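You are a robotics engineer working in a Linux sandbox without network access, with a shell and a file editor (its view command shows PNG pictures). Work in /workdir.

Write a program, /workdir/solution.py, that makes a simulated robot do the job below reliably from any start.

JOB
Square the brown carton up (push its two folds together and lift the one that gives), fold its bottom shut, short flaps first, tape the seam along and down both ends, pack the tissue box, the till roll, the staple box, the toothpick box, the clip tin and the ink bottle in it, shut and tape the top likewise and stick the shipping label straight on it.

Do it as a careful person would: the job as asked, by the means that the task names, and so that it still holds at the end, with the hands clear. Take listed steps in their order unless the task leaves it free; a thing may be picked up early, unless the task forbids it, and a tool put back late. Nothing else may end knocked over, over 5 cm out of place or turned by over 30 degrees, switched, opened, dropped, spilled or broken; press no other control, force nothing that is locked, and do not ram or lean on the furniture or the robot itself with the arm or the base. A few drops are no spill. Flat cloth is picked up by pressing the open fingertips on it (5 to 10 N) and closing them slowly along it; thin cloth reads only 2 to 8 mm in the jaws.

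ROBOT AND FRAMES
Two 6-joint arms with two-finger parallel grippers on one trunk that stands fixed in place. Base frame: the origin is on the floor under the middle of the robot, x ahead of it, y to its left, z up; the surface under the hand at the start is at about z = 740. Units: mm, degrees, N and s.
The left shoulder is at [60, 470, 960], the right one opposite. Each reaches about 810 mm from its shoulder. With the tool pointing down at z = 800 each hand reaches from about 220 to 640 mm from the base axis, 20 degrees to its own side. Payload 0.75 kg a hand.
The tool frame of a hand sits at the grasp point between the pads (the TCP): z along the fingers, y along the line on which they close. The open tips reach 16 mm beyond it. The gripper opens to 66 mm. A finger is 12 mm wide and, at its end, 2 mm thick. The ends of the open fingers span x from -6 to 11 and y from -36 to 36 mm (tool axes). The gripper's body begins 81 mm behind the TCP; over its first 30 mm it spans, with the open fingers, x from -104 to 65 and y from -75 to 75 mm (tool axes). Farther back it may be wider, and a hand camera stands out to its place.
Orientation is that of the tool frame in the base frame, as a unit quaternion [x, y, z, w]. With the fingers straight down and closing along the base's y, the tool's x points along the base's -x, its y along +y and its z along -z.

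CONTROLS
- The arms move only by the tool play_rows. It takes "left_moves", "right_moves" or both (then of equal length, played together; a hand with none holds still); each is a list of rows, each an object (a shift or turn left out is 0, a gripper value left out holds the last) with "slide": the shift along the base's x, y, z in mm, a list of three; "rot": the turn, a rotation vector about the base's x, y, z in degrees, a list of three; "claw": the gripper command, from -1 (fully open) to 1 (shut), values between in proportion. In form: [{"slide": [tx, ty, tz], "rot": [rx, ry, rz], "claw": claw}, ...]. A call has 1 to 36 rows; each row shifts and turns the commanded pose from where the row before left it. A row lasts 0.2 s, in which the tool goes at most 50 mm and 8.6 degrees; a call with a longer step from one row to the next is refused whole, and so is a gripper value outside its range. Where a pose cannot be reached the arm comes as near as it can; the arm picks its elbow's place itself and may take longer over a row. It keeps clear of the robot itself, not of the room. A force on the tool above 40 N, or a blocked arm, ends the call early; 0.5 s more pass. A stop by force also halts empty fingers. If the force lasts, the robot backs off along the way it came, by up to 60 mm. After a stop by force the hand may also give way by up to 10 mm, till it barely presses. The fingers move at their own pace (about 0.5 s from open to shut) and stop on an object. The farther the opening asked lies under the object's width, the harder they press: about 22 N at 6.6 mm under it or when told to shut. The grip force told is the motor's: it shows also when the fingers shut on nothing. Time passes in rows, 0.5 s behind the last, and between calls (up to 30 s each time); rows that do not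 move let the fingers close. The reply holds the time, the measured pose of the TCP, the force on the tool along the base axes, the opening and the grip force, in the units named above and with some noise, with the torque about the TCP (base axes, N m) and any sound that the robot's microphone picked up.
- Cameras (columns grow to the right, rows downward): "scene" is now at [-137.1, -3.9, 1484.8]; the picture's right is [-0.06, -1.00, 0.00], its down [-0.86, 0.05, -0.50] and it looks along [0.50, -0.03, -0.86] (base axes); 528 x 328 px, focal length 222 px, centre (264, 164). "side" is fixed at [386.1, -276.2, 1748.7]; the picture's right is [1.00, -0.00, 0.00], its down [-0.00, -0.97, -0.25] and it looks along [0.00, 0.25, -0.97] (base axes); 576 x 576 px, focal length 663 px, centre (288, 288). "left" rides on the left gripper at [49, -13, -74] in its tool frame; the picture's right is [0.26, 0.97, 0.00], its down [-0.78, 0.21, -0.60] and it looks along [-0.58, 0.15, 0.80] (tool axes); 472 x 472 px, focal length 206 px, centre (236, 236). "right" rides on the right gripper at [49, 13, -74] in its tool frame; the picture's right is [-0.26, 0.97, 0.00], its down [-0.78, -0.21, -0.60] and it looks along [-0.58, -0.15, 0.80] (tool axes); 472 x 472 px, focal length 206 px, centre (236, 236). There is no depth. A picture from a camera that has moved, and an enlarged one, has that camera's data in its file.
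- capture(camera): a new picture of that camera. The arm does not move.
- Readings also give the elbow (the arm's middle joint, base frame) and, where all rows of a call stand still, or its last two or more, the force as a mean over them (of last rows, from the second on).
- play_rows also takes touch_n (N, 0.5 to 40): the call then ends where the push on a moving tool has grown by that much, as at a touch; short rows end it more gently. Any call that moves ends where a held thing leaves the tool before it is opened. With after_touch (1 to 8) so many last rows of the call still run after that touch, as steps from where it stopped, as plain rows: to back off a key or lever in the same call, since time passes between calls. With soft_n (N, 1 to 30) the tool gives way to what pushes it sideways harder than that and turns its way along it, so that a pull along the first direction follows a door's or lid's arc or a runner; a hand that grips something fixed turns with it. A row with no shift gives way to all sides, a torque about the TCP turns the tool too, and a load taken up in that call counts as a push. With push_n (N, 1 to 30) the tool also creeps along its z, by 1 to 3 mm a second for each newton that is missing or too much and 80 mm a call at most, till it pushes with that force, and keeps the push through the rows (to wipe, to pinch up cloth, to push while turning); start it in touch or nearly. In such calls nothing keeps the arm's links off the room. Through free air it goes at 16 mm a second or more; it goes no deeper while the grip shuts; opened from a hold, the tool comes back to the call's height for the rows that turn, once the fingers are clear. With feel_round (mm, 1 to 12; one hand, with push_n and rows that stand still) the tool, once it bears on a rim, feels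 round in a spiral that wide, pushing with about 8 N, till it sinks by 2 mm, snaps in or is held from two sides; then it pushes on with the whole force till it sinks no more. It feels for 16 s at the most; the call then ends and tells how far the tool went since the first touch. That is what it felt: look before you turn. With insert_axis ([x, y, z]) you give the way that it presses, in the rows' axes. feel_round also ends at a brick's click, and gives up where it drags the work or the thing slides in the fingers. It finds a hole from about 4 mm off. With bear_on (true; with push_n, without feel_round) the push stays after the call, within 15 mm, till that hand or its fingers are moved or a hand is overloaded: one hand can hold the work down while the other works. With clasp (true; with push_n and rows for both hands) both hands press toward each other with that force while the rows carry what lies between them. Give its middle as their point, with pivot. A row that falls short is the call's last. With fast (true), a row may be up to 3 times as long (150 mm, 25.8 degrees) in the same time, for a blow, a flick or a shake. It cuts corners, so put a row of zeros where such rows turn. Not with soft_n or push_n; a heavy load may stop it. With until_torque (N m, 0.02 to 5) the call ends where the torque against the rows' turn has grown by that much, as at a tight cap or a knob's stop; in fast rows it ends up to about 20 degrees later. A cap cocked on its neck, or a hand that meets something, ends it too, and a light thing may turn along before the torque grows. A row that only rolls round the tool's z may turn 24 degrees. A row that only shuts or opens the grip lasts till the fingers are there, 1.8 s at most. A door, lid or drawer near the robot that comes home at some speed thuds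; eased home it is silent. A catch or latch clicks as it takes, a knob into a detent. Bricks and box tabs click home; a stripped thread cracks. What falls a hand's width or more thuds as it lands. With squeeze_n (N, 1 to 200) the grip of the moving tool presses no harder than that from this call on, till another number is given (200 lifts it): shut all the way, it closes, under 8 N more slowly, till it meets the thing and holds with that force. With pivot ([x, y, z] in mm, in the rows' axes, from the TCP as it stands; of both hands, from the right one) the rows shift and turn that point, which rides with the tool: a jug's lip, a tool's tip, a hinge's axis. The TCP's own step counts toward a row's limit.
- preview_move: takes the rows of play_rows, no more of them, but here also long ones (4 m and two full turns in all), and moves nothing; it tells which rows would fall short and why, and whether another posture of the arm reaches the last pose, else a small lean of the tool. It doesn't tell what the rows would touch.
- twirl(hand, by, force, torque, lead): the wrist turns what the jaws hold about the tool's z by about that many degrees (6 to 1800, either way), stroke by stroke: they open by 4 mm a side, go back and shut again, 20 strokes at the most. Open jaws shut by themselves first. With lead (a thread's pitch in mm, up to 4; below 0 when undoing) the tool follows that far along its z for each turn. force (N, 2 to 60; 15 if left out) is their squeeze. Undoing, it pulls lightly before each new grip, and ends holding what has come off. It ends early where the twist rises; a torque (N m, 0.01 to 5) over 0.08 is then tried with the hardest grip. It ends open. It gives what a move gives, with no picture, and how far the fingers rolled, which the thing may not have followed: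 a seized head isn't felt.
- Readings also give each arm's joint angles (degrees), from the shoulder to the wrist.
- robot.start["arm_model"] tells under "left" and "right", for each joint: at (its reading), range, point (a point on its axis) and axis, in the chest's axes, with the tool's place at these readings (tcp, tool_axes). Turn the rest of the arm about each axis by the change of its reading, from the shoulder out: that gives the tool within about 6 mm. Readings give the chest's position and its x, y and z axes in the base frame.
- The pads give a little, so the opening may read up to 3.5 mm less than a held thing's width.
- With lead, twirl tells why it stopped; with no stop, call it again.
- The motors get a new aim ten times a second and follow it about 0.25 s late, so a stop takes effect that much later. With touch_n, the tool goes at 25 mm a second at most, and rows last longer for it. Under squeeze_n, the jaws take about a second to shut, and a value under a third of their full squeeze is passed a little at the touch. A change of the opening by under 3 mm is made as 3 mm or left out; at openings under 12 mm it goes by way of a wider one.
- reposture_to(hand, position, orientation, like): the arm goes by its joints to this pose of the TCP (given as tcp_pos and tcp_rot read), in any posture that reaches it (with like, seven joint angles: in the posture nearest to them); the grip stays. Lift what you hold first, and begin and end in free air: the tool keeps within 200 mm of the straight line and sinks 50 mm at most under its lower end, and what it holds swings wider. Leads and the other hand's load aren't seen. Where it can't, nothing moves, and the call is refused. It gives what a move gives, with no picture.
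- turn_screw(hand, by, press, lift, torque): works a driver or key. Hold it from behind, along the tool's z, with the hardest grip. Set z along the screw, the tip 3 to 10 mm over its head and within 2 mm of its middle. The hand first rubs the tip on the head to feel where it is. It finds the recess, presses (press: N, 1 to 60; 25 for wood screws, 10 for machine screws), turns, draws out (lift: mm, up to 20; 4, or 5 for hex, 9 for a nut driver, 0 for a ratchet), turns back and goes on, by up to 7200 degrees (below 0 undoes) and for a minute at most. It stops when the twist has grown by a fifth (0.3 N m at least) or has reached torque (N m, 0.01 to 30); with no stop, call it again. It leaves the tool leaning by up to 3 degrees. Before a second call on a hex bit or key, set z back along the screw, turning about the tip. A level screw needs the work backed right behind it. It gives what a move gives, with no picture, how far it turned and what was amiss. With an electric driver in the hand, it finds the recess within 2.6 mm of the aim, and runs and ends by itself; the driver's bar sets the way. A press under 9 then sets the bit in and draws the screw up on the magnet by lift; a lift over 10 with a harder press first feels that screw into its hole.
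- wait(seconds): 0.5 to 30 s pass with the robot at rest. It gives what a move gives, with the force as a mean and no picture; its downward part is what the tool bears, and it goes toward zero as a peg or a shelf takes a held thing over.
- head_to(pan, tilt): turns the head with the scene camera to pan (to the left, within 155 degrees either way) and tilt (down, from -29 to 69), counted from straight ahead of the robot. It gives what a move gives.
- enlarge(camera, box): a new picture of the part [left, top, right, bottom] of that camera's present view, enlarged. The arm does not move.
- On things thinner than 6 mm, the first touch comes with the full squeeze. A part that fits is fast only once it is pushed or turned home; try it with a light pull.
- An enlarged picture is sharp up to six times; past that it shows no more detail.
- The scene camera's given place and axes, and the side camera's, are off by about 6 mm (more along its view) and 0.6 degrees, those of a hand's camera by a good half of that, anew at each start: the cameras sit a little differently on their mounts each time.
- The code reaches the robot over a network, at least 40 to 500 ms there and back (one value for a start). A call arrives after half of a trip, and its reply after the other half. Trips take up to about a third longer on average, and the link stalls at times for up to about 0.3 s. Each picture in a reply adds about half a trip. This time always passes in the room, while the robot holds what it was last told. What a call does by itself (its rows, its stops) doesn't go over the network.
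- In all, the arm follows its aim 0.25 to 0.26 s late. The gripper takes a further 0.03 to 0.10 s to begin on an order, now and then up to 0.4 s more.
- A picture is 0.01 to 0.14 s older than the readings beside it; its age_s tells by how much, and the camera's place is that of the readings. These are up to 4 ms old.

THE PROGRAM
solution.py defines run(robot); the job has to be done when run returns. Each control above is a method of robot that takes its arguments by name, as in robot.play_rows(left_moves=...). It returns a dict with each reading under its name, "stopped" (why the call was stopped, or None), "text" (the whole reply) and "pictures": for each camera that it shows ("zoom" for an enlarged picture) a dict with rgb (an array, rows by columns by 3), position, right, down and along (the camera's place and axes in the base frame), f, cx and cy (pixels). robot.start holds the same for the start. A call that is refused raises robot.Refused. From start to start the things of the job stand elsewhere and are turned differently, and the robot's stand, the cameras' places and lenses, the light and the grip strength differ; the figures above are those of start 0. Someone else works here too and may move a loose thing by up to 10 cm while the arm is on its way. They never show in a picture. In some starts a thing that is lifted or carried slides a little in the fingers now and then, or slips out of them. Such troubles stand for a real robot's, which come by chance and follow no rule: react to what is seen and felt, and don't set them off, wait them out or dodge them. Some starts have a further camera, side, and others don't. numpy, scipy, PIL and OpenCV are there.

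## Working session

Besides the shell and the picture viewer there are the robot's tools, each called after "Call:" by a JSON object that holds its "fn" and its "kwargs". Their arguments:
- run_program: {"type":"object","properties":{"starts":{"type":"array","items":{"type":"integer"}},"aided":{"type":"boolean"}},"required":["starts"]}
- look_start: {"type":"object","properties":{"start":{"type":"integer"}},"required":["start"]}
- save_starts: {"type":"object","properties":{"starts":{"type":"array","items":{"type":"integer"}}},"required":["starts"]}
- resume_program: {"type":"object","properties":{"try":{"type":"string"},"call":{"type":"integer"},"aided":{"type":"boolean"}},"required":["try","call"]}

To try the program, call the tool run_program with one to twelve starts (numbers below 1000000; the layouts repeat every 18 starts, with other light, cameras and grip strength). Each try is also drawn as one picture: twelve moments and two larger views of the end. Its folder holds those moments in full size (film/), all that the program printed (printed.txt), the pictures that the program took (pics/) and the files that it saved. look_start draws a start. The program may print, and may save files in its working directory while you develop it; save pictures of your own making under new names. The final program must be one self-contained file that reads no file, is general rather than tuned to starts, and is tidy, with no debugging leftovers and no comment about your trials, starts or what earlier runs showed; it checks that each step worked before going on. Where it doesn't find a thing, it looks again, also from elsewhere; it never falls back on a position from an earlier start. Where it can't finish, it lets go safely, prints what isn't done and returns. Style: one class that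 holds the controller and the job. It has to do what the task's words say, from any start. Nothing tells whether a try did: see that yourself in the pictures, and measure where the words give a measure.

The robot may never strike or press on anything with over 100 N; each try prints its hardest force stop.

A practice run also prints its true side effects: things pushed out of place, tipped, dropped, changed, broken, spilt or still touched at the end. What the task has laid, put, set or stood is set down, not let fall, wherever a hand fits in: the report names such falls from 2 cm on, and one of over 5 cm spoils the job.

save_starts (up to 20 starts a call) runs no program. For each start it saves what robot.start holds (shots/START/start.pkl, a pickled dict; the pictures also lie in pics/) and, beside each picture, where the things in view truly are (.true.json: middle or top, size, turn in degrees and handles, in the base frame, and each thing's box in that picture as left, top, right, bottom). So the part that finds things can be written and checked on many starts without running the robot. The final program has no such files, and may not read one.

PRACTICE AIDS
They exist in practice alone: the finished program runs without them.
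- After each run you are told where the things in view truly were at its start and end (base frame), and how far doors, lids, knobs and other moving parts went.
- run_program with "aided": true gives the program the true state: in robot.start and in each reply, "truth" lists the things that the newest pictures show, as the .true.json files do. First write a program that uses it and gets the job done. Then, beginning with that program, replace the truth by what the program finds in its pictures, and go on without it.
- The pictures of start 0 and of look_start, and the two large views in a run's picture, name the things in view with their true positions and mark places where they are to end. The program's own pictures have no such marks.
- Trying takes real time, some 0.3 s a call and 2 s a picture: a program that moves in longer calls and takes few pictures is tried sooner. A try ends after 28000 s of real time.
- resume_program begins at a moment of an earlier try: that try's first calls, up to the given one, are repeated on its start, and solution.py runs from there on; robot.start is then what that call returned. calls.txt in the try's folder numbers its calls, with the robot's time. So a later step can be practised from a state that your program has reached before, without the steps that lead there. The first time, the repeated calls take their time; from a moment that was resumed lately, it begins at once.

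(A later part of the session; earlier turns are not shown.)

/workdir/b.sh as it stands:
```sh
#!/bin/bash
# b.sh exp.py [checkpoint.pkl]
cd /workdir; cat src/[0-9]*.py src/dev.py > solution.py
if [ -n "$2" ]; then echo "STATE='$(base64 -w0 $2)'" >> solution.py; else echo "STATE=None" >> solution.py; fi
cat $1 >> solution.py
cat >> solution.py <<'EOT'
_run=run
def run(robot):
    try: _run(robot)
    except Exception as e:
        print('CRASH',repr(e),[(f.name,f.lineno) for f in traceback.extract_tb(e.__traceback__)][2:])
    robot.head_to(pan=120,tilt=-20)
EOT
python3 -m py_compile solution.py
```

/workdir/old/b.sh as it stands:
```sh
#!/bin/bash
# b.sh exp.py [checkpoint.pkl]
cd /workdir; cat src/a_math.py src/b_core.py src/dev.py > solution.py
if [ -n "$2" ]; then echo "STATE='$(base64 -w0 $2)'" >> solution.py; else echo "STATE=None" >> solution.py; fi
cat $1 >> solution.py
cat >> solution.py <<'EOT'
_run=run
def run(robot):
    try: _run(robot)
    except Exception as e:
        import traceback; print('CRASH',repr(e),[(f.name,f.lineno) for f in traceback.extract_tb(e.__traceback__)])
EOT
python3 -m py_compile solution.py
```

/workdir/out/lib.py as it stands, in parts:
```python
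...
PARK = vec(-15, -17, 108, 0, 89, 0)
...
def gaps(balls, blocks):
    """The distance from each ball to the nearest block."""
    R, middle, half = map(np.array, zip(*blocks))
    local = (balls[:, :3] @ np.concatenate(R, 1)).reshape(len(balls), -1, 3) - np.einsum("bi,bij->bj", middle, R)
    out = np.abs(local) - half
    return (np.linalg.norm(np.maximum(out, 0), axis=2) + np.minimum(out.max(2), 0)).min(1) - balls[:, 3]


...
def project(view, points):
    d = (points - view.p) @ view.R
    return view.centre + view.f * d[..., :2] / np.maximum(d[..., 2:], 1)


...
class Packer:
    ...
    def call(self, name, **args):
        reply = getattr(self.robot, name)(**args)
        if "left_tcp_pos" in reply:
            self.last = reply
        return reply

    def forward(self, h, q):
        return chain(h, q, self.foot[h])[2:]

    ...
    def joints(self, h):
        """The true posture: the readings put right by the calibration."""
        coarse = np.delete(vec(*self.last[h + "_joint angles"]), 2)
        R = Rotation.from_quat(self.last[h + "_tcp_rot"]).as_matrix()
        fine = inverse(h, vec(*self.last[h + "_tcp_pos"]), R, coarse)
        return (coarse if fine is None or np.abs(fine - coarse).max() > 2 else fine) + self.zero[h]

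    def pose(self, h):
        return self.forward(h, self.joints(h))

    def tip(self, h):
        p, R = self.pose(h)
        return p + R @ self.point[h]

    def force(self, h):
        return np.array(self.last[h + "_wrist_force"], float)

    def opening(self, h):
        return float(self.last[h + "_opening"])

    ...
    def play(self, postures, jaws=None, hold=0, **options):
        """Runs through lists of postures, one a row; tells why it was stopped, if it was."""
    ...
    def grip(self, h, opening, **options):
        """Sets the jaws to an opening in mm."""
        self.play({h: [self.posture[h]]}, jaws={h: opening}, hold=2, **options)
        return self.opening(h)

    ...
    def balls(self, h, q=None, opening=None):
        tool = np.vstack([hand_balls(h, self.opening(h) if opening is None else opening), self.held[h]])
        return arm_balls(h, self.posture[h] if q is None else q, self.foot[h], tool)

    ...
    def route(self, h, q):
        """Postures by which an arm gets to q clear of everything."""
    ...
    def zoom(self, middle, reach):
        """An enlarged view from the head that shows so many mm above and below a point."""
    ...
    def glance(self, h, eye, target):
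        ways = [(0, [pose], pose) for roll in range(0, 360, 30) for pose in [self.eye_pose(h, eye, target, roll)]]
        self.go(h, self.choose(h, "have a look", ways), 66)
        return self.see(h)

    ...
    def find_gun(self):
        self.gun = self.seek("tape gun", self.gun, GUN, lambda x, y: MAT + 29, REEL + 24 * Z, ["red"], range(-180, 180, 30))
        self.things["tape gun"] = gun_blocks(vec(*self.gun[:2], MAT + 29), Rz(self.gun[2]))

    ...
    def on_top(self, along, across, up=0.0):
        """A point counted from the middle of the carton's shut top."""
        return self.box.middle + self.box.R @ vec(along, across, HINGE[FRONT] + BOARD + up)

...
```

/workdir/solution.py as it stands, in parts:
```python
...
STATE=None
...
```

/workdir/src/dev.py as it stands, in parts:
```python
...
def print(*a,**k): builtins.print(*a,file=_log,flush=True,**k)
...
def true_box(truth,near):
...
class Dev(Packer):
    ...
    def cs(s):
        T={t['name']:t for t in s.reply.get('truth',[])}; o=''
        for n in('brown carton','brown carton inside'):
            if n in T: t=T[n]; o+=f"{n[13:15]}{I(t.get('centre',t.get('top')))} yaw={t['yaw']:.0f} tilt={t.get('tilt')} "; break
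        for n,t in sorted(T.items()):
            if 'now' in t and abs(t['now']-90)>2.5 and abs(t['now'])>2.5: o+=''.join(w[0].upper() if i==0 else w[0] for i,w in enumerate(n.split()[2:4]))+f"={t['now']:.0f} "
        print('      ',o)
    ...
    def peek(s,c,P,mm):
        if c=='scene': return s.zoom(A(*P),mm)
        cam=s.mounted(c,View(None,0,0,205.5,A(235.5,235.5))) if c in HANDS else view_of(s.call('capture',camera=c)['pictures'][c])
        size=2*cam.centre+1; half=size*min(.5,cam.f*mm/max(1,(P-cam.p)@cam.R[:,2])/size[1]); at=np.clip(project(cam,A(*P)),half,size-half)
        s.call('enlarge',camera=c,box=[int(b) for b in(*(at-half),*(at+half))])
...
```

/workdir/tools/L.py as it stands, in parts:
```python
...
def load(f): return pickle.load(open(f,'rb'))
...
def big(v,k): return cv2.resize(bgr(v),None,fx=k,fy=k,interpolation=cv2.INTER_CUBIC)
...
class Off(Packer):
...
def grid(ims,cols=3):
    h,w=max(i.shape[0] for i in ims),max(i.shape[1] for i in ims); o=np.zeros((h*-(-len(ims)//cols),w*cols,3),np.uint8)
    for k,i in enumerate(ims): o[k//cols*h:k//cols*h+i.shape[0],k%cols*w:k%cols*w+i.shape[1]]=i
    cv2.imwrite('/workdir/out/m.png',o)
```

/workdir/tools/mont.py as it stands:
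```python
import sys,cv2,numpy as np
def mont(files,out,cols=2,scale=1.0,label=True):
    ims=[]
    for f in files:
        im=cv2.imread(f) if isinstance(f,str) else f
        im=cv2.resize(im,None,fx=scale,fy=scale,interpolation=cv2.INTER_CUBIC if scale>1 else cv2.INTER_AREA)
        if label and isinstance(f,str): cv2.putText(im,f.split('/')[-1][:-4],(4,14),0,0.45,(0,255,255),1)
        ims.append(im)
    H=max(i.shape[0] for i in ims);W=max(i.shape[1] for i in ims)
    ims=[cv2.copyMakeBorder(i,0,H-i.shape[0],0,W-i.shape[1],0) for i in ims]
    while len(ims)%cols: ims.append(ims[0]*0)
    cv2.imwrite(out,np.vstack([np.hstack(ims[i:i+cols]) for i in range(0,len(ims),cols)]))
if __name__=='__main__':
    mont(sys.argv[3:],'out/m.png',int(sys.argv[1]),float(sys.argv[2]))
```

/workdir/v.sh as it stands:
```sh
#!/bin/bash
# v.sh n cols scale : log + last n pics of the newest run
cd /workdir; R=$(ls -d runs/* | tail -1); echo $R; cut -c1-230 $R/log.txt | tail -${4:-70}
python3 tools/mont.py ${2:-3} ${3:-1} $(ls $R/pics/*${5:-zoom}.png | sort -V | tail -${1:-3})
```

View /workdir/out/m.png

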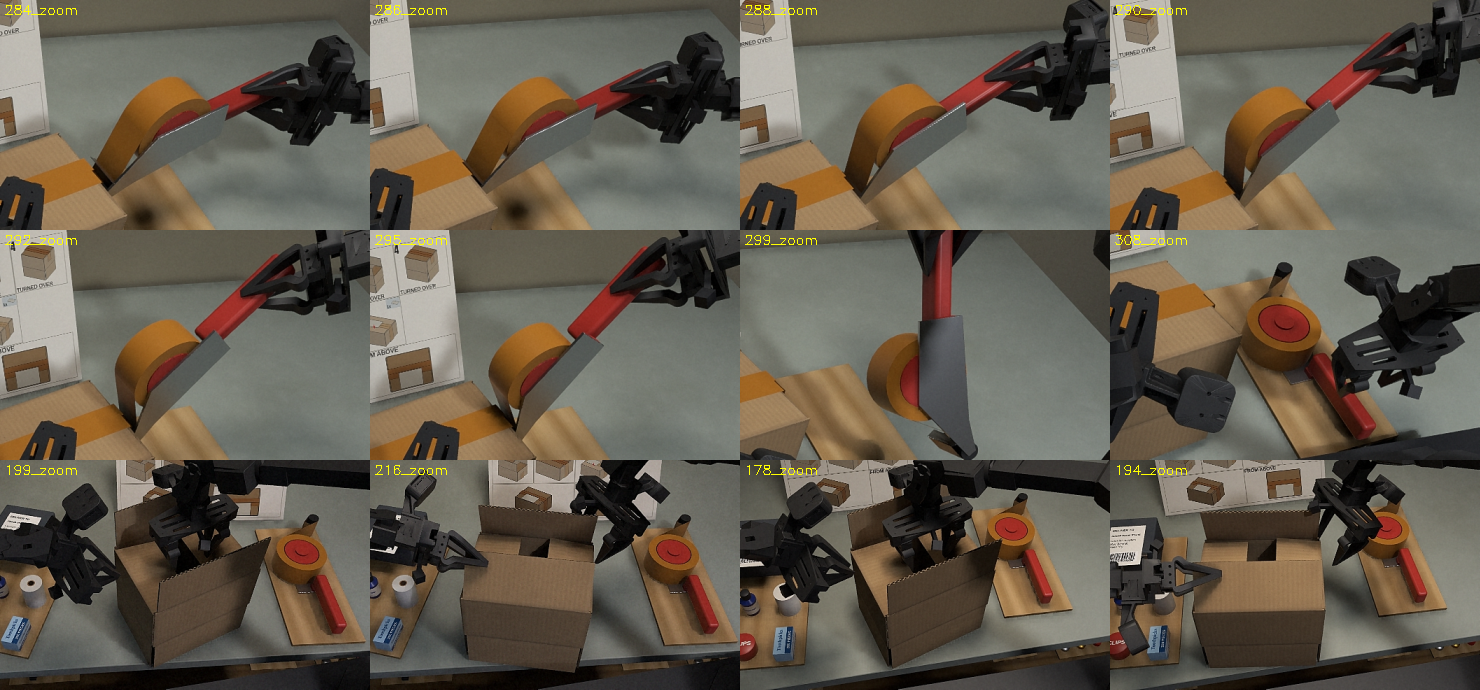

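```bash
cd /workdir && ls runs/104_start36/pics | sort -V | tail -16 | grep png | tr '\n' ' '; python3 tools/mont.py 3 0.9 $(ls runs/104_start36/pics/*.png | sort -V | tail -7 | sed -n '1p;4p;6p') $(ls runs/104_start42/pics/*.png | sort -V | tail -7 | sed -n '1p;4p;6p') $(ls runs/104_start45/pics/*.png | sort -V | tail -7 | sed -n '1p;4p;6p'); tail -32 runs/104_start36/calls.txt | cut -c1-150 | head -24
```

```text
299_zoom.png 308_zoom.png 311_zoom.png 312_zoom.png 313_zoom.png 314_zoom.png 317_left.png 320_right.png 251 377.0 s enlarge
252 380.1 s play_rows
253 380.2 s enlarge
254 382.3 s play_rows
255 382.4 s enlarge
256 384.7 s play_rows
257 384.8 s enlarge
258 386.5 s play_rows
259 387.5 s play_rows
260 392.3 s play_rows
261 392.4 s enlarge
262 397.5 s play_rows
263 405.0 s play_rows
264 405.9 s play_rows
265 406.7 s play_rows
266 407.5 s play_rows
267 408.9 s play_rows
268 410.4 s play_rows
269 410.5 s enlarge
270 418.0 s play_rows
271 420.0 s play_rows
272 420.1 s enlarge
273 422.0 s enlarge
274 423.9 s enlarge
```

View /workdir/out/m.png

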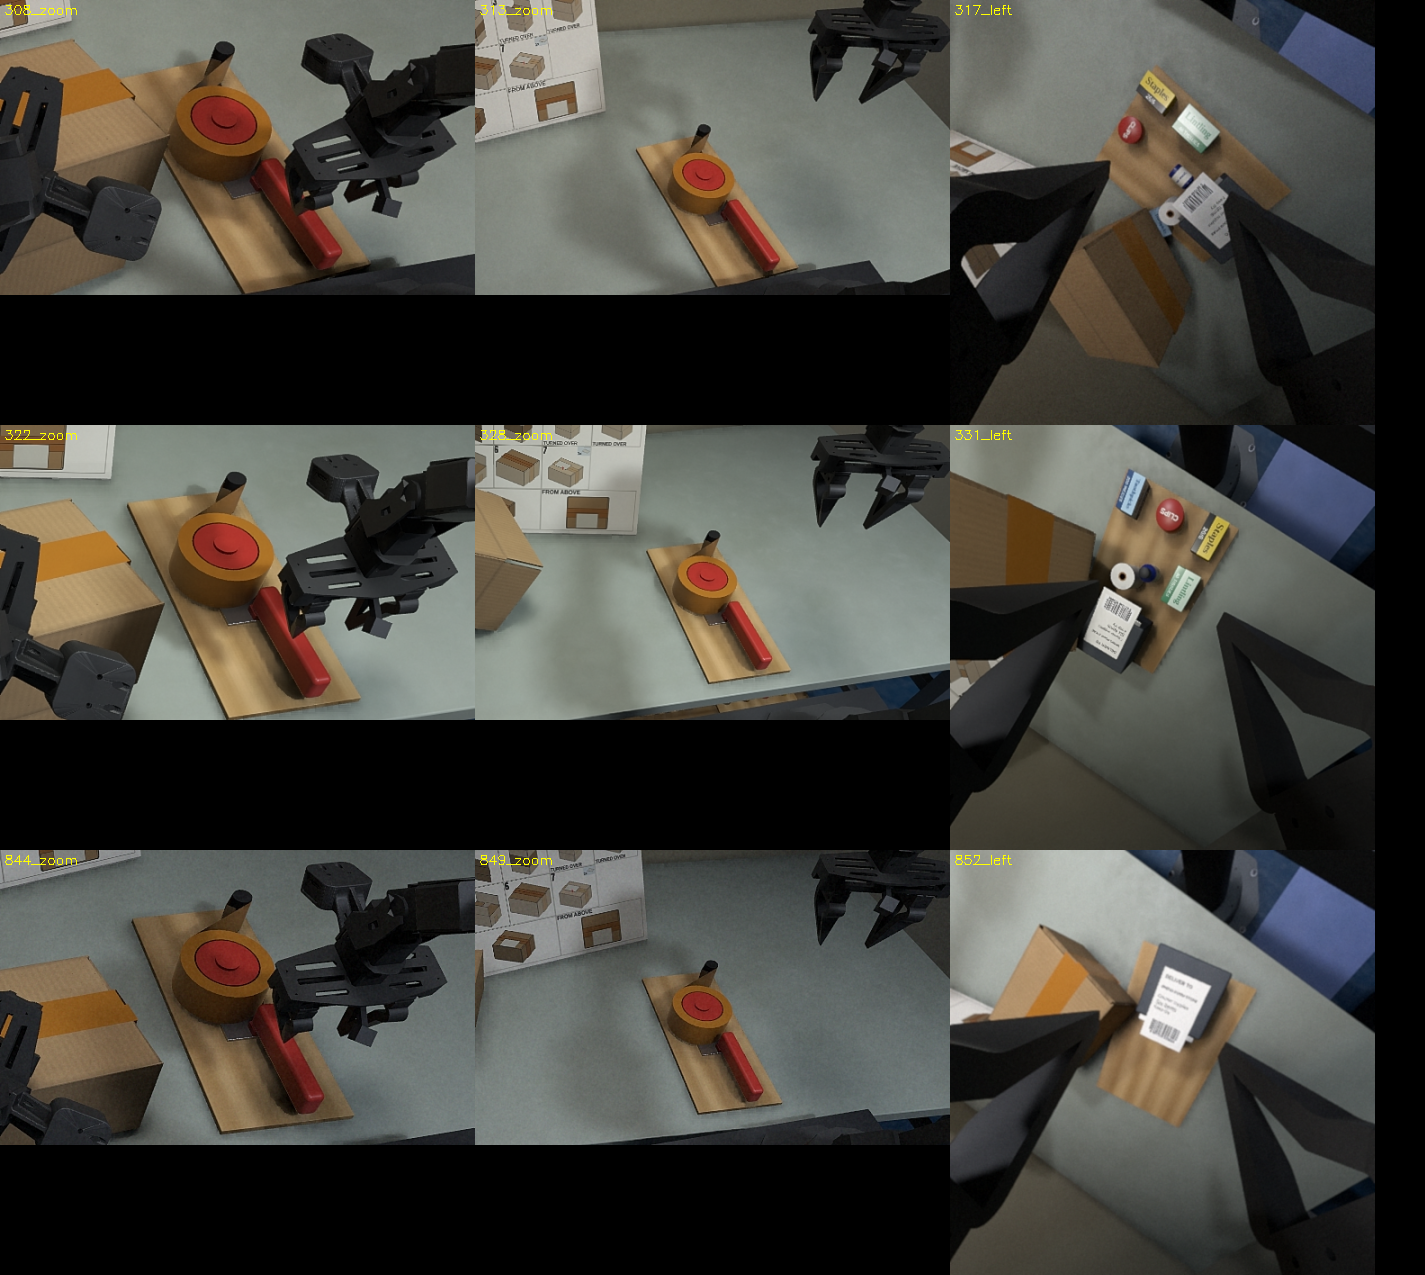

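```bash
cd /workdir && cat > /tmp/a.py <<'E'
exec(open('/workdir/tools/L.py').read())
for f in ('104_start36/v_0269_seek.pkl','104_start42/v_0284_seek.pkl'):
    o=Off('/workdir/runs/'+f); h='left'
    print(o.posture[h], o.things.keys(), o.box.upper)
    w=[o.posture[h]]+o.route(h,PARK); print(np.array(w))
    for q in np.linspace(w[0],w[1],12)[:8]:
        B=o.balls(h,q); print(o.forward(h,q)[0],{k[:6]:int(gaps(B,v).min()) for k,v in o.things.items() if gaps(B,v).min()<40}, np.argmin(gaps(B,o.things['carton'])))
E
python3 /tmp/a.py; ls runs/104_start36/film; grep -n "" runs/104_start36/printed.txt | tail -5
```

```text
[ 80.9  45.3  48.8 -42.6  55.1 -28.7] dict_keys(['table', 'trunk', 'sheet', 'label', 'gun board', 'goods board', 'staple box', 'toothpick box', 'tissue box', 'clip tin', 'till roll', 'ink bottle', 'carton']) (90, 90, 90, 90)
[[ 80.9  45.3  48.8 -42.6  55.1 -28.7]
 [-15.  -17.  108.    0.   89.    0. ]]
[ 273.3 -164.1  982.1] {} 0
[ 354.4 -100.1  996.6] {} 2
[ 419.   -25.3 1009.6] {} 0
[ 465.7   56.5 1021.1] {} 8
[ 494.3  141.1 1031.1] {} 24
[ 505.2  224.5 1039.6] {} 24
[ 499.9  303.1 1046.5] {} 24
[ 480.4  373.8 1051.9] {} 24
[ 79.6  44.1  50.7 -41.1  51.4 -32.4] dict_keys(['table', 'trunk', 'sheet', 'label', 'gun board', 'goods board', 'staple box', 'toothpick box', 'tissue box', 'clip tin', 'till roll', 'ink bottle', 'carton']) (90, 90, 90, 90)
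[[ 79.6  44.1  50.7 -41.1  51.4 -32.4]
 [-15.  -17.  108.    0.   89.    0. ]]
[ 281.7 -165.4  982.1] {} 0
[ 362.1 -100.3  995.6] {} 2
[ 425.7  -24.5 1007.7] {} 0
[ 471.5   57.9 1018.5] {} 8
[ 499.   142.7 1028. ] {} 40
[ 509.   226.2 1036.1] {} 24
[ 502.8  304.6 1042.8] {} 24
[ 482.7  374.9 1048.3] {} 24
00_0s.png
01_18s.png
02_43s.png
03_64s.png
04_91s.png
05_126s.png
06_157s.png
07_196s.png
08_245s.png
09_291s.png
10_365s.png
11_442s.png
```

```bash
cd /workdir && python3 tools/mont.py 3 0.9 runs/104_start36/pics/{311,312,314}_zoom.png runs/104_start42/pics/{326,327,329}_zoom.png runs/104_start45/pics/{847,848,850}_zoom.png
```

```text
(no output)
```

View /workdir/out/m.png

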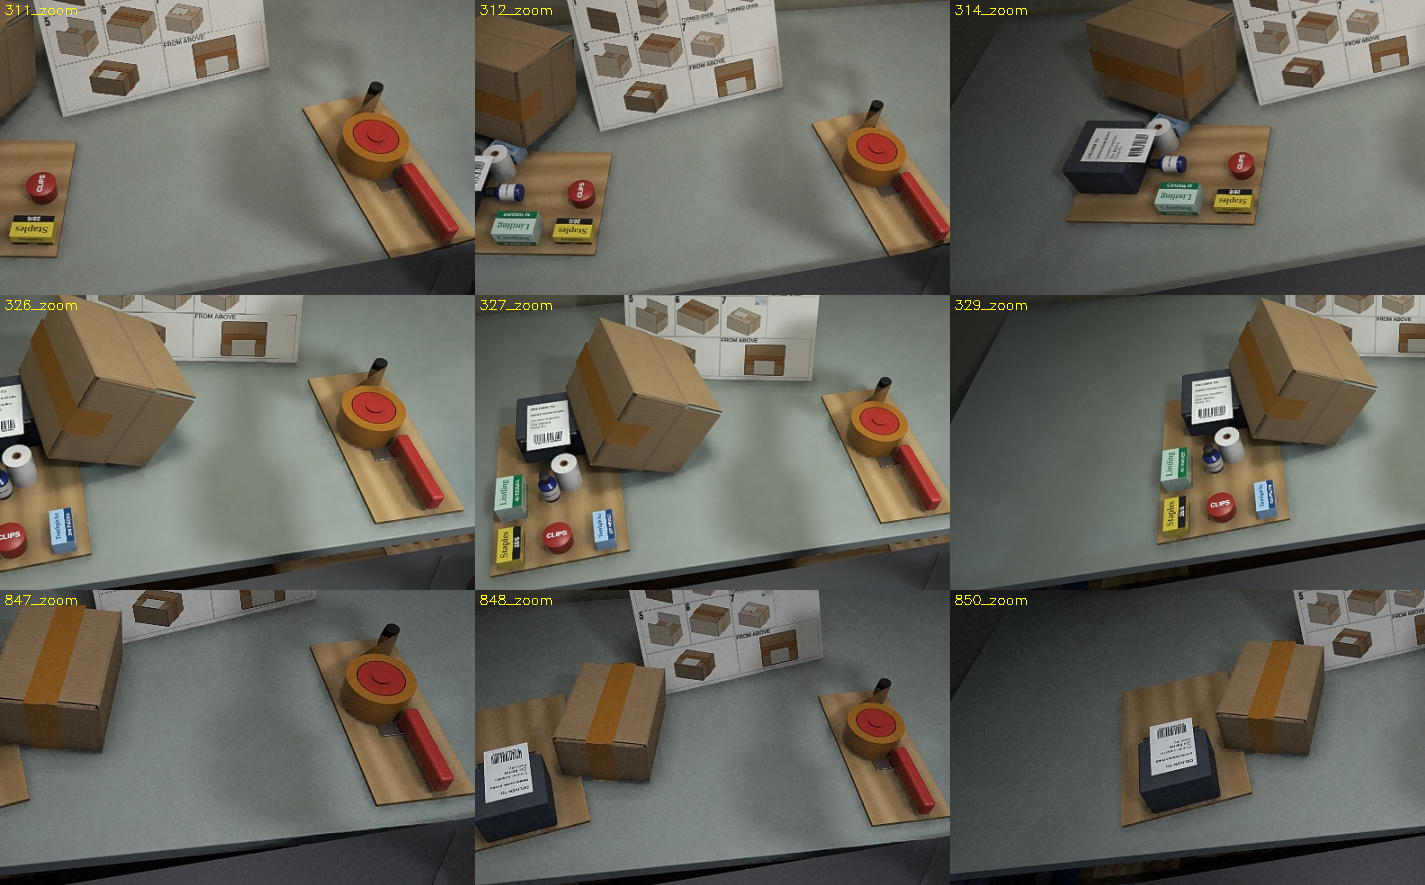

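```bash
cd /workdir && cat > /tmp/a.py <<'E'
exec(open('/workdir/tools/L.py').read())
ims=[]
for f in ('104_start36/v_0269_seek.pkl','104_start36/v_0179_box.pkl','104_start45/v_0693_box.pkl','103_start15/v_0194_box.pkl'):
    o=Off('/workdir/runs/'+f); h='left'; im=big(o.view,1.4); v=o.view
    B=o.balls(h,o.joints(h))
    for b in B:
        c=project(v,b[:3])*1.4; cv2.circle(im,(int(c[0]),int(c[1])),int(1.4*v.f*b[3]/((b[:3]-v.p)@v.R[:,2])),(0,255,0),1)
    ims.append(im); print(o.joints(h),o.posture[h],o.box.middle,gaps(B,o.things['carton']).min(),B[np.argmin(B[:,2]-B[:,3])],o.load[h],o.push[h],o.trim[h])
grid(ims,2)
E
python3 /tmp/a.py
```

```text
[ 80.7  46.5  48.5 -41.4  55.1 -29.1] [ 80.9  45.3  48.8 -42.6  55.1 -28.7] [ 365.  -198.7  870.5] 31.99860344740796 [ 276.9 -170.9  957.7    3. ] (array([0., 0., 0.]), array([0., 0., 0.])) [0. 0. 0.] [-0.2  0.5 -0.8  0.6  0.1 -0.7]
[ 79.   51.7  45.2 -41.9  51.6 -28.5] [ 79.3  51.7  45.2 -43.2  52.  -27.9] [ 362.2 -199.   870.5] -1.235120546024632 [ 299.8 -178.6  925.9    3. ] (array([0., 0., 0.]), array([0., 0., 0.])) [ -0.  -0. -13.] [-0.2  0.5 -0.8  0.6  0.1 -0.7]
[ 75.7  56.3  51.4 -44.8  35.7 -28.6] [ 75.7  56.3  51.5 -45.1  36.1 -28.9] [ 378.1 -216.9  792.2] 0.5418849993321828 [ 319.1 -189.   850.2    3. ] (array([0., 0., 0.]), array([0., 0., 0.])) [ -0.  -0. -13.] [-0.1  0.2  0.3 -0.3 -0.5  0.5]
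[ 76.7  51.1  43.  -32.6  52.7 -39.8] [ 76.9  50.7  43.8 -33.6  52.1 -39.6] [ 367.1 -200.2  870.5] -0.34599258077412287 [ 306.9 -174.6  926.5    3. ] (array([0., 0., 0.]), array([0., 0., 0.])) [ -0.  -0. -13.] [-0.1  0.5 -1.2  0.4  0.6 -0.6]
```

View /workdir/out/m.png

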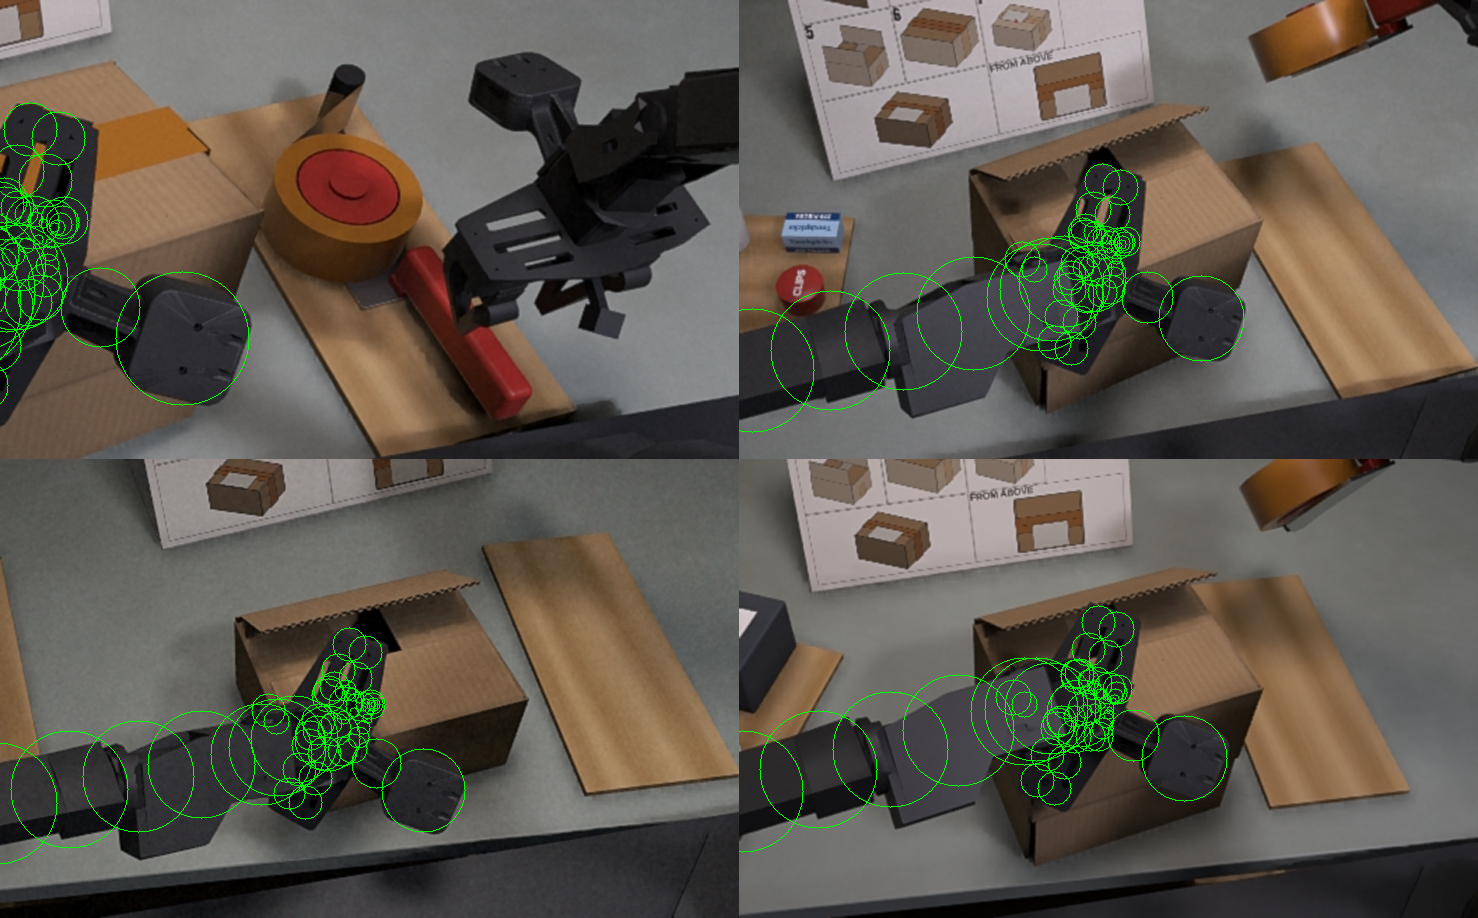

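```bash
cd /workdir && python3 -c "
import pickle
open('out/ck.pkl','wb').write(pickle.load(open('runs/104_start36/v_0269_seek.pkl','rb'))['state'])" && cat > e.py <<'E'
def run(robot):
    b=Dev(robot,STATE); h='left'; q0=b.posture[h].copy()
    b.find_gun(); print(np.array(b.route(h,PARK)))
    for ks in ((1,),(2,),(3,),(4,5),(6,7)):
        b.play({h:[q0+(PARK-q0)*k/26 for k in ks]}); print(ks,b.joints(h),b.posture[h],b.tip(h),b.last['clock']); b.zoom(b.box.middle,260); b.cs()
    print(b.last['text'][:600])
E
./b.sh e.py out/ck.pkl
```

```text
(no output)
```

Call:
{"fn": "resume_program", "kwargs": {"try": "104_start36", "call": 268, "aided": true}}

```text
start 36: the program ran to its end; ended at 419 s after 12 calls; force stops 0; side effects: tc carton front bottom is still touched; picture: runs/105_start36/film.png
truly, at the start (base frame, mm): brown carton middle [420.0, -77.0, 742.0], turned -102.0 degrees; tissue box middle [375.0, 215.0, 768.0], turned 78.0 degrees; brown carton inside top [376.0, -68.0, 823.0], turned -102.0 degrees; till roll middle [528.0, 184.0, 776.0], turned -12.0 degrees; staple box middle [355.0, 120.0, 761.0], turned 78.0 degrees; toothpick box middle [508.0, 89.0, 763.0], turned 78.0 degrees; clip tin middle [432.0, 104.0, 762.0], turned -12.0 degrees; ink bottle middle [451.0, 199.0, 779.0], turned -12.0 degrees; shipping label middle [474.0, 312.0, 823.0], turned -12.0 degrees; label feeder middle [479.0, 337.0, 785.0], turned -12.0 degrees; goods board middle [458.0, 233.0, 744.0], turned -12.0 degrees; brown carton left bottom flap middle [340.0, -34.0, 748.0], turned to 0.0 degrees (shut 90.0, open 0.0); brown carton front bottom flap middle [331.0, -58.0, 742.0], turned to 0.0 degrees (shut 90.0, open 0.0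); brown carton back bottom flap middle [297.0, -214.0, 751.0], turned to 0.0 degrees (shut 90.0, open 0.0); brown carton left wall middle [425.0, -52.0, 748.0], turned to 2.0 degrees (shut 90.0, open 0.0); brown carton back wall middle [386.0, -233.0, 751.0], turned to 178.0 degrees (shut 90.0, open 0.0)
truly, at the end (base frame, mm): brown carton middle [459.0, 8.0, 955.0], turned -42.0 degrees; tissue box middle [375.0, 215.0, 768.0], turned 78.0 degrees; brown carton inside top [522.0, 76.0, 961.0], turned -42.0 degrees; till roll middle [528.0, 184.0, 776.0], turned -12.0 degrees; staple box middle [355.0, 120.0, 761.0], turned 78.0 degrees; toothpick box middle [528.0, 122.0, 763.0], turned 62.0 degrees; clip tin middle [432.0, 104.0, 762.0], turned -12.0 degrees; ink bottle middle [451.0, 199.0, 779.0], turned -12.0 degrees; shipping label middle [474.0, 312.0, 823.0], turned -12.0 degrees; brown carton front bottom flap middle [504.0, 46.0, 982.0], turned to 90.2 degrees (shut 90.0, open 0.0); brown carton left bottom flap middle [477.0, 117.0, 981.0], turned to 89.9 degrees (shut 90.0, open 0.0); brown carton left wall middle [426.0, 137.0, 952.0], turned to 88.6 degrees (shut 90.0, open 0.0); brown carton back bottom flap middle [549.0, 106.0, 948.0], turned to 90.2 degrees (shut 90.0, open 0.0); red tape gun middle [372.0, -462.0, 777.0], turned 5.0 degrees; tape gun board middle [383.0, -467.0, 744.0], turned -85.0 degrees; brown carton front top flap middle [415.0, -5.0, 875.0], turned to -1.0 degrees (shut 90.0, open 0.0)
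truly, parts that move: brown carton left bottom flap turns from 90 (shut) to 0 (open) degrees: 0 at the start, -0.5 to 97.6 on the way, 89.9 at the end; brown carton front bottom flap turns from 90 (shut) to 0 (open) degrees: 0 at the start, -2.1 to 90.3 on the way, 90.2 at the end; brown carton back bottom flap turns from 90 (shut) to 0 (open) degrees: 0 at the start, -8.3 to 90.3 on the way, 90.2 at the end; brown carton left wall turns from 90 (shut) to 0 (open) degrees: 2 at the start, 2 to 135 on the way, 88.6 at the end; brown carton back wall turns from 90 (shut) to 0 (open) degrees: 178 at the start, 45 to 178 on the way, 91.4 at the end; brown carton back top flap turns from 90 (shut) to 0 (open) degrees: 0 at the start, -0.2 to 4.1 on the way, 4.1 at the end; brown carton left top flap turns from 90 (shut) to 0 (open) degrees: 0 at the start, 0 to 0 on the way, 0 at the end; brown carton front top flap turns from 90 (shut) to 0 (open) degrees: 0 at the start, -2.4 to 7.4 on the way, -1 at the end
```

```bash
cd /workdir && ./v.sh 5 3 0.9
```

```text
runs/105_start36
[269] tape gun [ 369 -460    6] q=0.60 moved 9 err [-3  2  1] z 748 tilt 0
[[-15. -17. 108.   0.  89.   0.]]
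(1,) [ 76.9  43.8  50.7 -40.3  56.2 -27.8] [ 77.3  42.9  51.1 -40.9  56.4 -27.6] [ 322.6 -145.2  969.2] 412.5
       [ 299 -175  915] yaw=-70 tilt=100 
(2,) [ 73.3  41.5  52.7 -38.6  57.9 -26.7] [ 73.6  40.5  53.4 -39.3  57.7 -26.5] [ 355.4 -116.5  974.7] 413.4
       [ 332 -149  922] yaw=-65 tilt=103 
(3,) [ 69.4  39.   55.4 -36.9  58.9 -26. ] [ 69.9  38.1  55.6 -37.6  59.  -25.4] [386.6 -84.8 979.7] 414.2
       [ 364 -119  928] yaw=-60 tilt=105 
(4, 5) [ 61.8  34.   60.1 -33.4  61.4 -23.8] [ 62.5  33.3  60.2 -34.4  61.7 -23.2] [439.2 -17.  990.8] 415.3
       [417 -58 943] yaw=-51 tilt=110 
(6, 7) [ 54.6  29.4  64.4 -30.4  64.3 -21.5] [ 55.1  28.5  64.7 -31.1  64.3 -21. ] [ 476.8   53.2 1000.5] 416.4
       [459   8 955] yaw=-42 tilt=114 
clock: 416.4
left_tcp_pos: [465.8, 49.6, 1017.7]
left_tcp_rot: [0.619, 0.718, 0.178, 0.266]
left_wrist_force: [10.2, -12.0, 0.1]
left_ft_torque: [0.02, -0.13, -0.13]
left_opening: 5.2
left_gripper_force: 0.3
left_joint angles: [54.8, 28.9, 0.0, 64.4, -30.2, 63.2, -18.5]
left_elbow: [173.0, 309.1, 1194.0]
right_tcp_pos: [264.3, -486.9, 840.3]
right_tcp_rot: [-0.084, 0.993, 0.001, 0.083]
right_wrist_force: [-0.4, 0.8, -5.0]
right_ft_torque: [0.03, -0.1, 0.07]
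right_opening: 59.6
right_gripper_force: 0.0
right_joint angles: [-6.7, -15.4, 0.0, 154.8, 3.8, 31.4, -19.4]
right_elbow: [38.2, -467.0, 1
```

View /workdir/out/m.png

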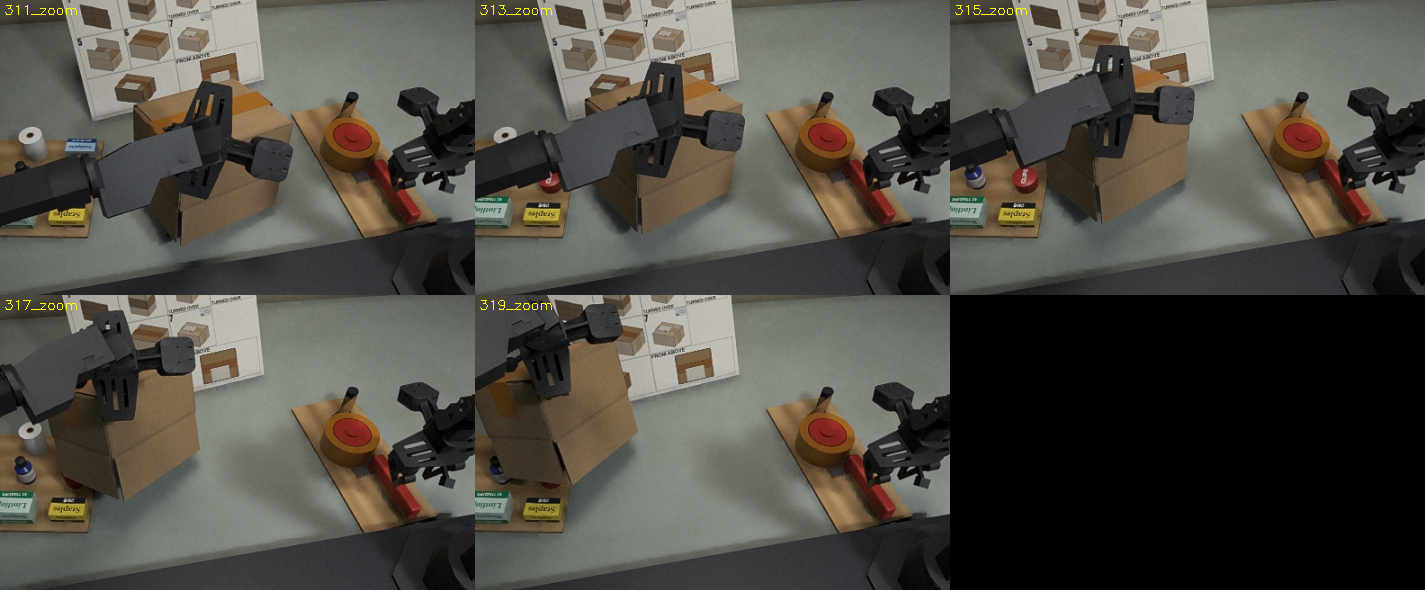

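```bash
cd /workdir && cat > e.py <<'E'
def run(robot):
    b=Dev(robot,STATE); h='left'
    def st(t):
        b.call('capture',camera='left'); T=true_box(b.reply['truth'],b.box); p,R=b.pose(h)
        print(t,'tip in box',(b.tip(h)-T.middle)@T.R,'axes',(T.R.T@R).round(2).tolist(),b.opening(h),b.last['left_gripper_force']); b.cs()
    st('now'); b.peek('left',b.tip(h),25); b.peek('side',b.tip(h),70)
    b.glance('right',b.tip(h)+(60,-150,25),b.tip(h)); b.peek('right',b.tip(h),25)
    b.grip(h,30); st('opened');  b.peek('right',b.tip(h),40)
E
./b.sh e.py out/ck.pkl
```

```text
(no output)
```

Call:
{"fn": "resume_program", "kwargs": {"try": "104_start36", "call": 268, "aided": true}}

```text
start 36: the program ran to its end; ended at 421 s after 12 calls; force stops 0; side effects: tc carton front bottom is still touched; tc carton back bottom is still touched; picture: runs/106_start36/film.png
truly, at the start (base frame, mm): brown carton middle [420.0, -77.0, 742.0], turned -102.0 degrees; tissue box middle [375.0, 215.0, 768.0], turned 78.0 degrees; brown carton inside top [376.0, -68.0, 823.0], turned -102.0 degrees; till roll middle [528.0, 184.0, 776.0], turned -12.0 degrees; staple box middle [355.0, 120.0, 761.0], turned 78.0 degrees; toothpick box middle [508.0, 89.0, 763.0], turned 78.0 degrees; clip tin middle [432.0, 104.0, 762.0], turned -12.0 degrees; ink bottle middle [451.0, 199.0, 779.0], turned -12.0 degrees; shipping label middle [474.0, 312.0, 823.0], turned -12.0 degrees; label feeder middle [479.0, 337.0, 785.0], turned -12.0 degrees; goods board middle [458.0, 233.0, 744.0], turned -12.0 degrees; brown carton left bottom flap middle [340.0, -34.0, 748.0], turned to 0.0 degrees (shut 90.0, open 0.0); brown carton front bottom flap middle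 [331.0, -58.0, 742.0], turned to 0.0 degrees (shut 90.0, open 0.0); brown carton back bottom flap middle [297.0, -214.0, 751.0], turned to 0.0 degrees (shut 90.0, open 0.0); brown carton left wall middle [425.0, -52.0, 748.0], turned to 2.0 degrees (shut 90.0, open 0.0); brown carton back wall middle [386.0, -233.0, 751.0], turned to 178.0 degrees (shut 90.0, open 0.0)
truly, at the end (base frame, mm): brown carton middle [268.0, -191.0, 890.0], turned -74.0 degrees; tissue box middle [375.0, 215.0, 768.0], turned 78.0 degrees; brown carton inside top [350.0, -171.0, 929.0], turned -74.0 degrees; till roll middle [528.0, 184.0, 776.0], turned -12.0 degrees; staple box middle [355.0, 120.0, 761.0], turned 78.0 degrees; toothpick box middle [508.0, 89.0, 763.0], turned 78.0 degrees; clip tin middle [432.0, 104.0, 762.0], turned -12.0 degrees; ink bottle middle [451.0, 199.0, 779.0], turned -12.0 degrees; shipping label middle [474.0, 312.0, 823.0], turned -12.0 degrees; brown carton front bottom flap middle [311.0, -183.0, 938.0], turned to 90.2 degrees (shut 90.0, open 0.0); brown carton right bottom flap middle [370.0, -236.0, 925.0], turned to 89.9 degrees (shut 90.0, open 0.0); brown carton left bottom flap middle [332.0, -110.0, 938.0], turned to 89.9 degrees (shut 90.0, open 0.0); brown carton back bottom flap middle [391.0, -163.0, 932.0], turned to 90.2 degrees (shut 90.0, open 0.0); brown carton right wall middle [376.0, -271.0, 874.0], turned to 88.6 degrees (shut 90.0, open 0.0); brown carton left wall middle [317.0, -67.0, 895.0], turned to 88.6 degrees (shut 90.0, open 0.0); brown carton back wall middle [425.0, -148.0, 879.0], turned to 91.4 degrees (shut 90.0, open 0.0)
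truly, parts that move: brown carton left bottom flap turns from 90 (shut) to 0 (open) degrees: 0 at the start, 0 to 89.9 on the way, 89.9 at the end; brown carton front bottom flap turns from 90 (shut) to 0 (open) degrees: 0 at the start, 0 to 90.2 on the way, 90.2 at the end; brown carton back bottom flap turns from 90 (shut) to 0 (open) degrees: 0 at the start, 0 to 90.2 on the way, 90.2 at the end; brown carton left wall turns from 90 (shut) to 0 (open) degrees: 2 at the start, 2 to 88.6 on the way, 88.6 at the end; brown carton back wall turns from 90 (shut) to 0 (open) degrees: 178 at the start, 91.4 to 178 on the way, 91.4 at the end; brown carton right bottom flap turns from 90 (shut) to 0 (open) degrees: 89.9 at the start, 89.9 to 89.9 on the way, 89.9 at the end; brown carton front top flap turns from 90 (shut) to 0 (open) degrees: -1 at the start, -1 to -1 on the way, -1 at the end; brown carton right wall turns from 90 (shut) to 0 (open) degrees: 88.6 at the start, 88.6 to 88.6 on the way, 88.6 at the end
```

```bash
cd /workdir && ./v.sh 7 4 0.8 70 '[tm]'
```

```text
runs/106_start36
now tip in box [-30.9 -58.2  55.7] axes [[-0.65, 0.4, 0.65], [0.76, 0.33, 0.56], [0.01, 0.86, -0.52]] 5.2 0.1
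       [ 260 -200  903] yaw=-75 tilt=97 
opened tip in box [-25.4 -53.4  66.1] axes [[-0.64, 0.44, 0.63], [0.77, 0.37, 0.53], [0.0, 0.82, -0.57]] 30.0 0.3
       [ 268 -191  890] yaw=-74 tilt=94 
```

View /workdir/out/m.png

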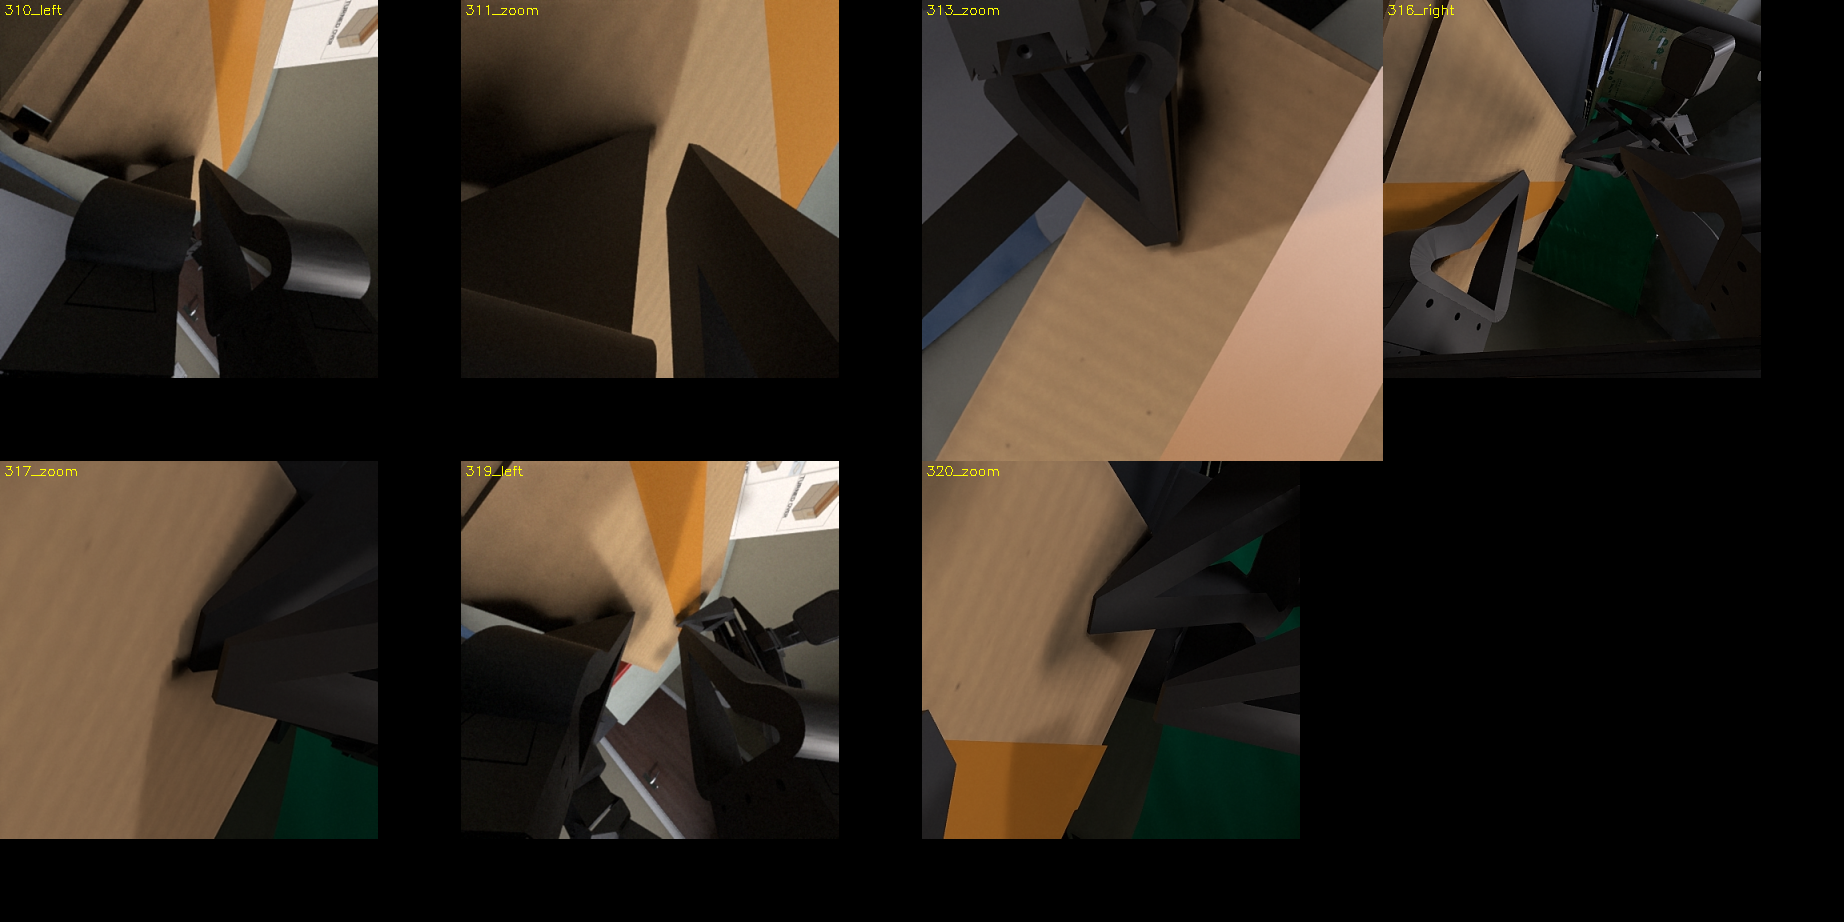

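```bash
cd /workdir && cat > /tmp/a.py <<'E'
exec(open('/workdir/tools/L.py').read())
for r in ('104_start36','104_start42','104_start45','104_start38','104_start43','103_start15','102_start12','102_start17'):
    fs=sorted(glob.glob(f'/workdir/runs/{r}/v_*_held.pkl')); groups=[[f for f in fs if (int(f[-13:-9])>500)==k] for k in(0,1)]
    for g in groups:
        if not g: continue
        os_=[Off(f) for f in g[::6]+g[-2:]]; o=os_[-2]; R=o.box.R.T@o.pose('left')[1]
        print(r,'up in tool',R[2].round(2).tolist(),'op',o.opening('left'),'uv',((o.tip('left')-o.on_top(0,0))@o.box.R)[:2],'z',np.array([(o.tip('left')-o.on_top(0,0))[2] for o in os_]),'f',o.force('left'))
E
python3 /tmp/a.py
```

```text
104_start36 up in tool [-0.01, 0.76, -0.65] op 3.0 uv [-30.2 -57.4] z [ 1.5  1.5  1.5  1.5  1.5  1.5  1.5 33.8  1.5 33.8] f [-0.9  6.4 19.1]
104_start42 up in tool [-0.01, 0.76, -0.65] op 3.0 uv [-31.7 -56.6] z [ 2.8  2.7  2.8  2.8  2.8  2.8  2.9 33.   2.9 33. ] f [ 0.2 -7.2 21.6]
104_start45 up in tool [-0.02, 0.71, -0.71] op 3.7 uv [-29.1 -55.4] z [ 4.7  4.7  4.8  4.8  4.8  4.8  4.9 41.5  4.8 41.5] f [-0.3 -5.1 21.3]
104_start45 up in tool [-0.01, 0.77, -0.64] op 3.0 uv [-28.4 -54.3] z [ 4.1  4.1  4.   4.   4.   4.   4.1 25.6  4.1 25.6] f [ 0.6 -5.  18.7]
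104_start38 up in tool [-0.01, 0.71, -0.71] op 3.1 uv [-29. -54.] z [ 2.2  2.2  1.9  2.   2.   2.   2.1 37.9  2.2 37.9] f [-0.1  3.  18.8]
104_start38 up in tool [-0.01, 0.7, -0.71] op 3.6 uv [-30.5 -53.2] z [ 1.3  1.3  1.3  1.3  1.2  1.3  1.3  1.3 43. ] f [-1.  -0.4 17.6]
104_start43 up in tool [-0.0, 0.7, -0.71] op 4.3 uv [-32.  -46.8] z [-1.1 -1.1 -1.1 -1.1 -1.2 -1.1 -1.  -0.8 -0.9 33.2] f [ 0.1 -7.3 23.7]
103_start15 up in tool [-0.01, 0.7, -0.71] op 3.5 uv [-29.8 -54.7] z [ 1.9  2.   2.1  2.   2.   2.1  2.1  2.1 44.3] f [ 0.2 -6.3 19.5]
102_start12 up in tool [-0.7, 0.01, -0.71] op 65.8 uv [-66.8  -0.2] z [ 3.   3.   3.  55.6  6.3  6.3  6.3  6.3 47. ] f [ 0.9  0.  18.3]
102_start17 up in tool [0.7, -0.01, -0.72] op 65.9 uv [-66.7  -0.8] z [ 8.5  8.4  8.4 49.   1.6  1.5  1.5  1.5 46.6] f [-0.1 -1.  17.4]
```

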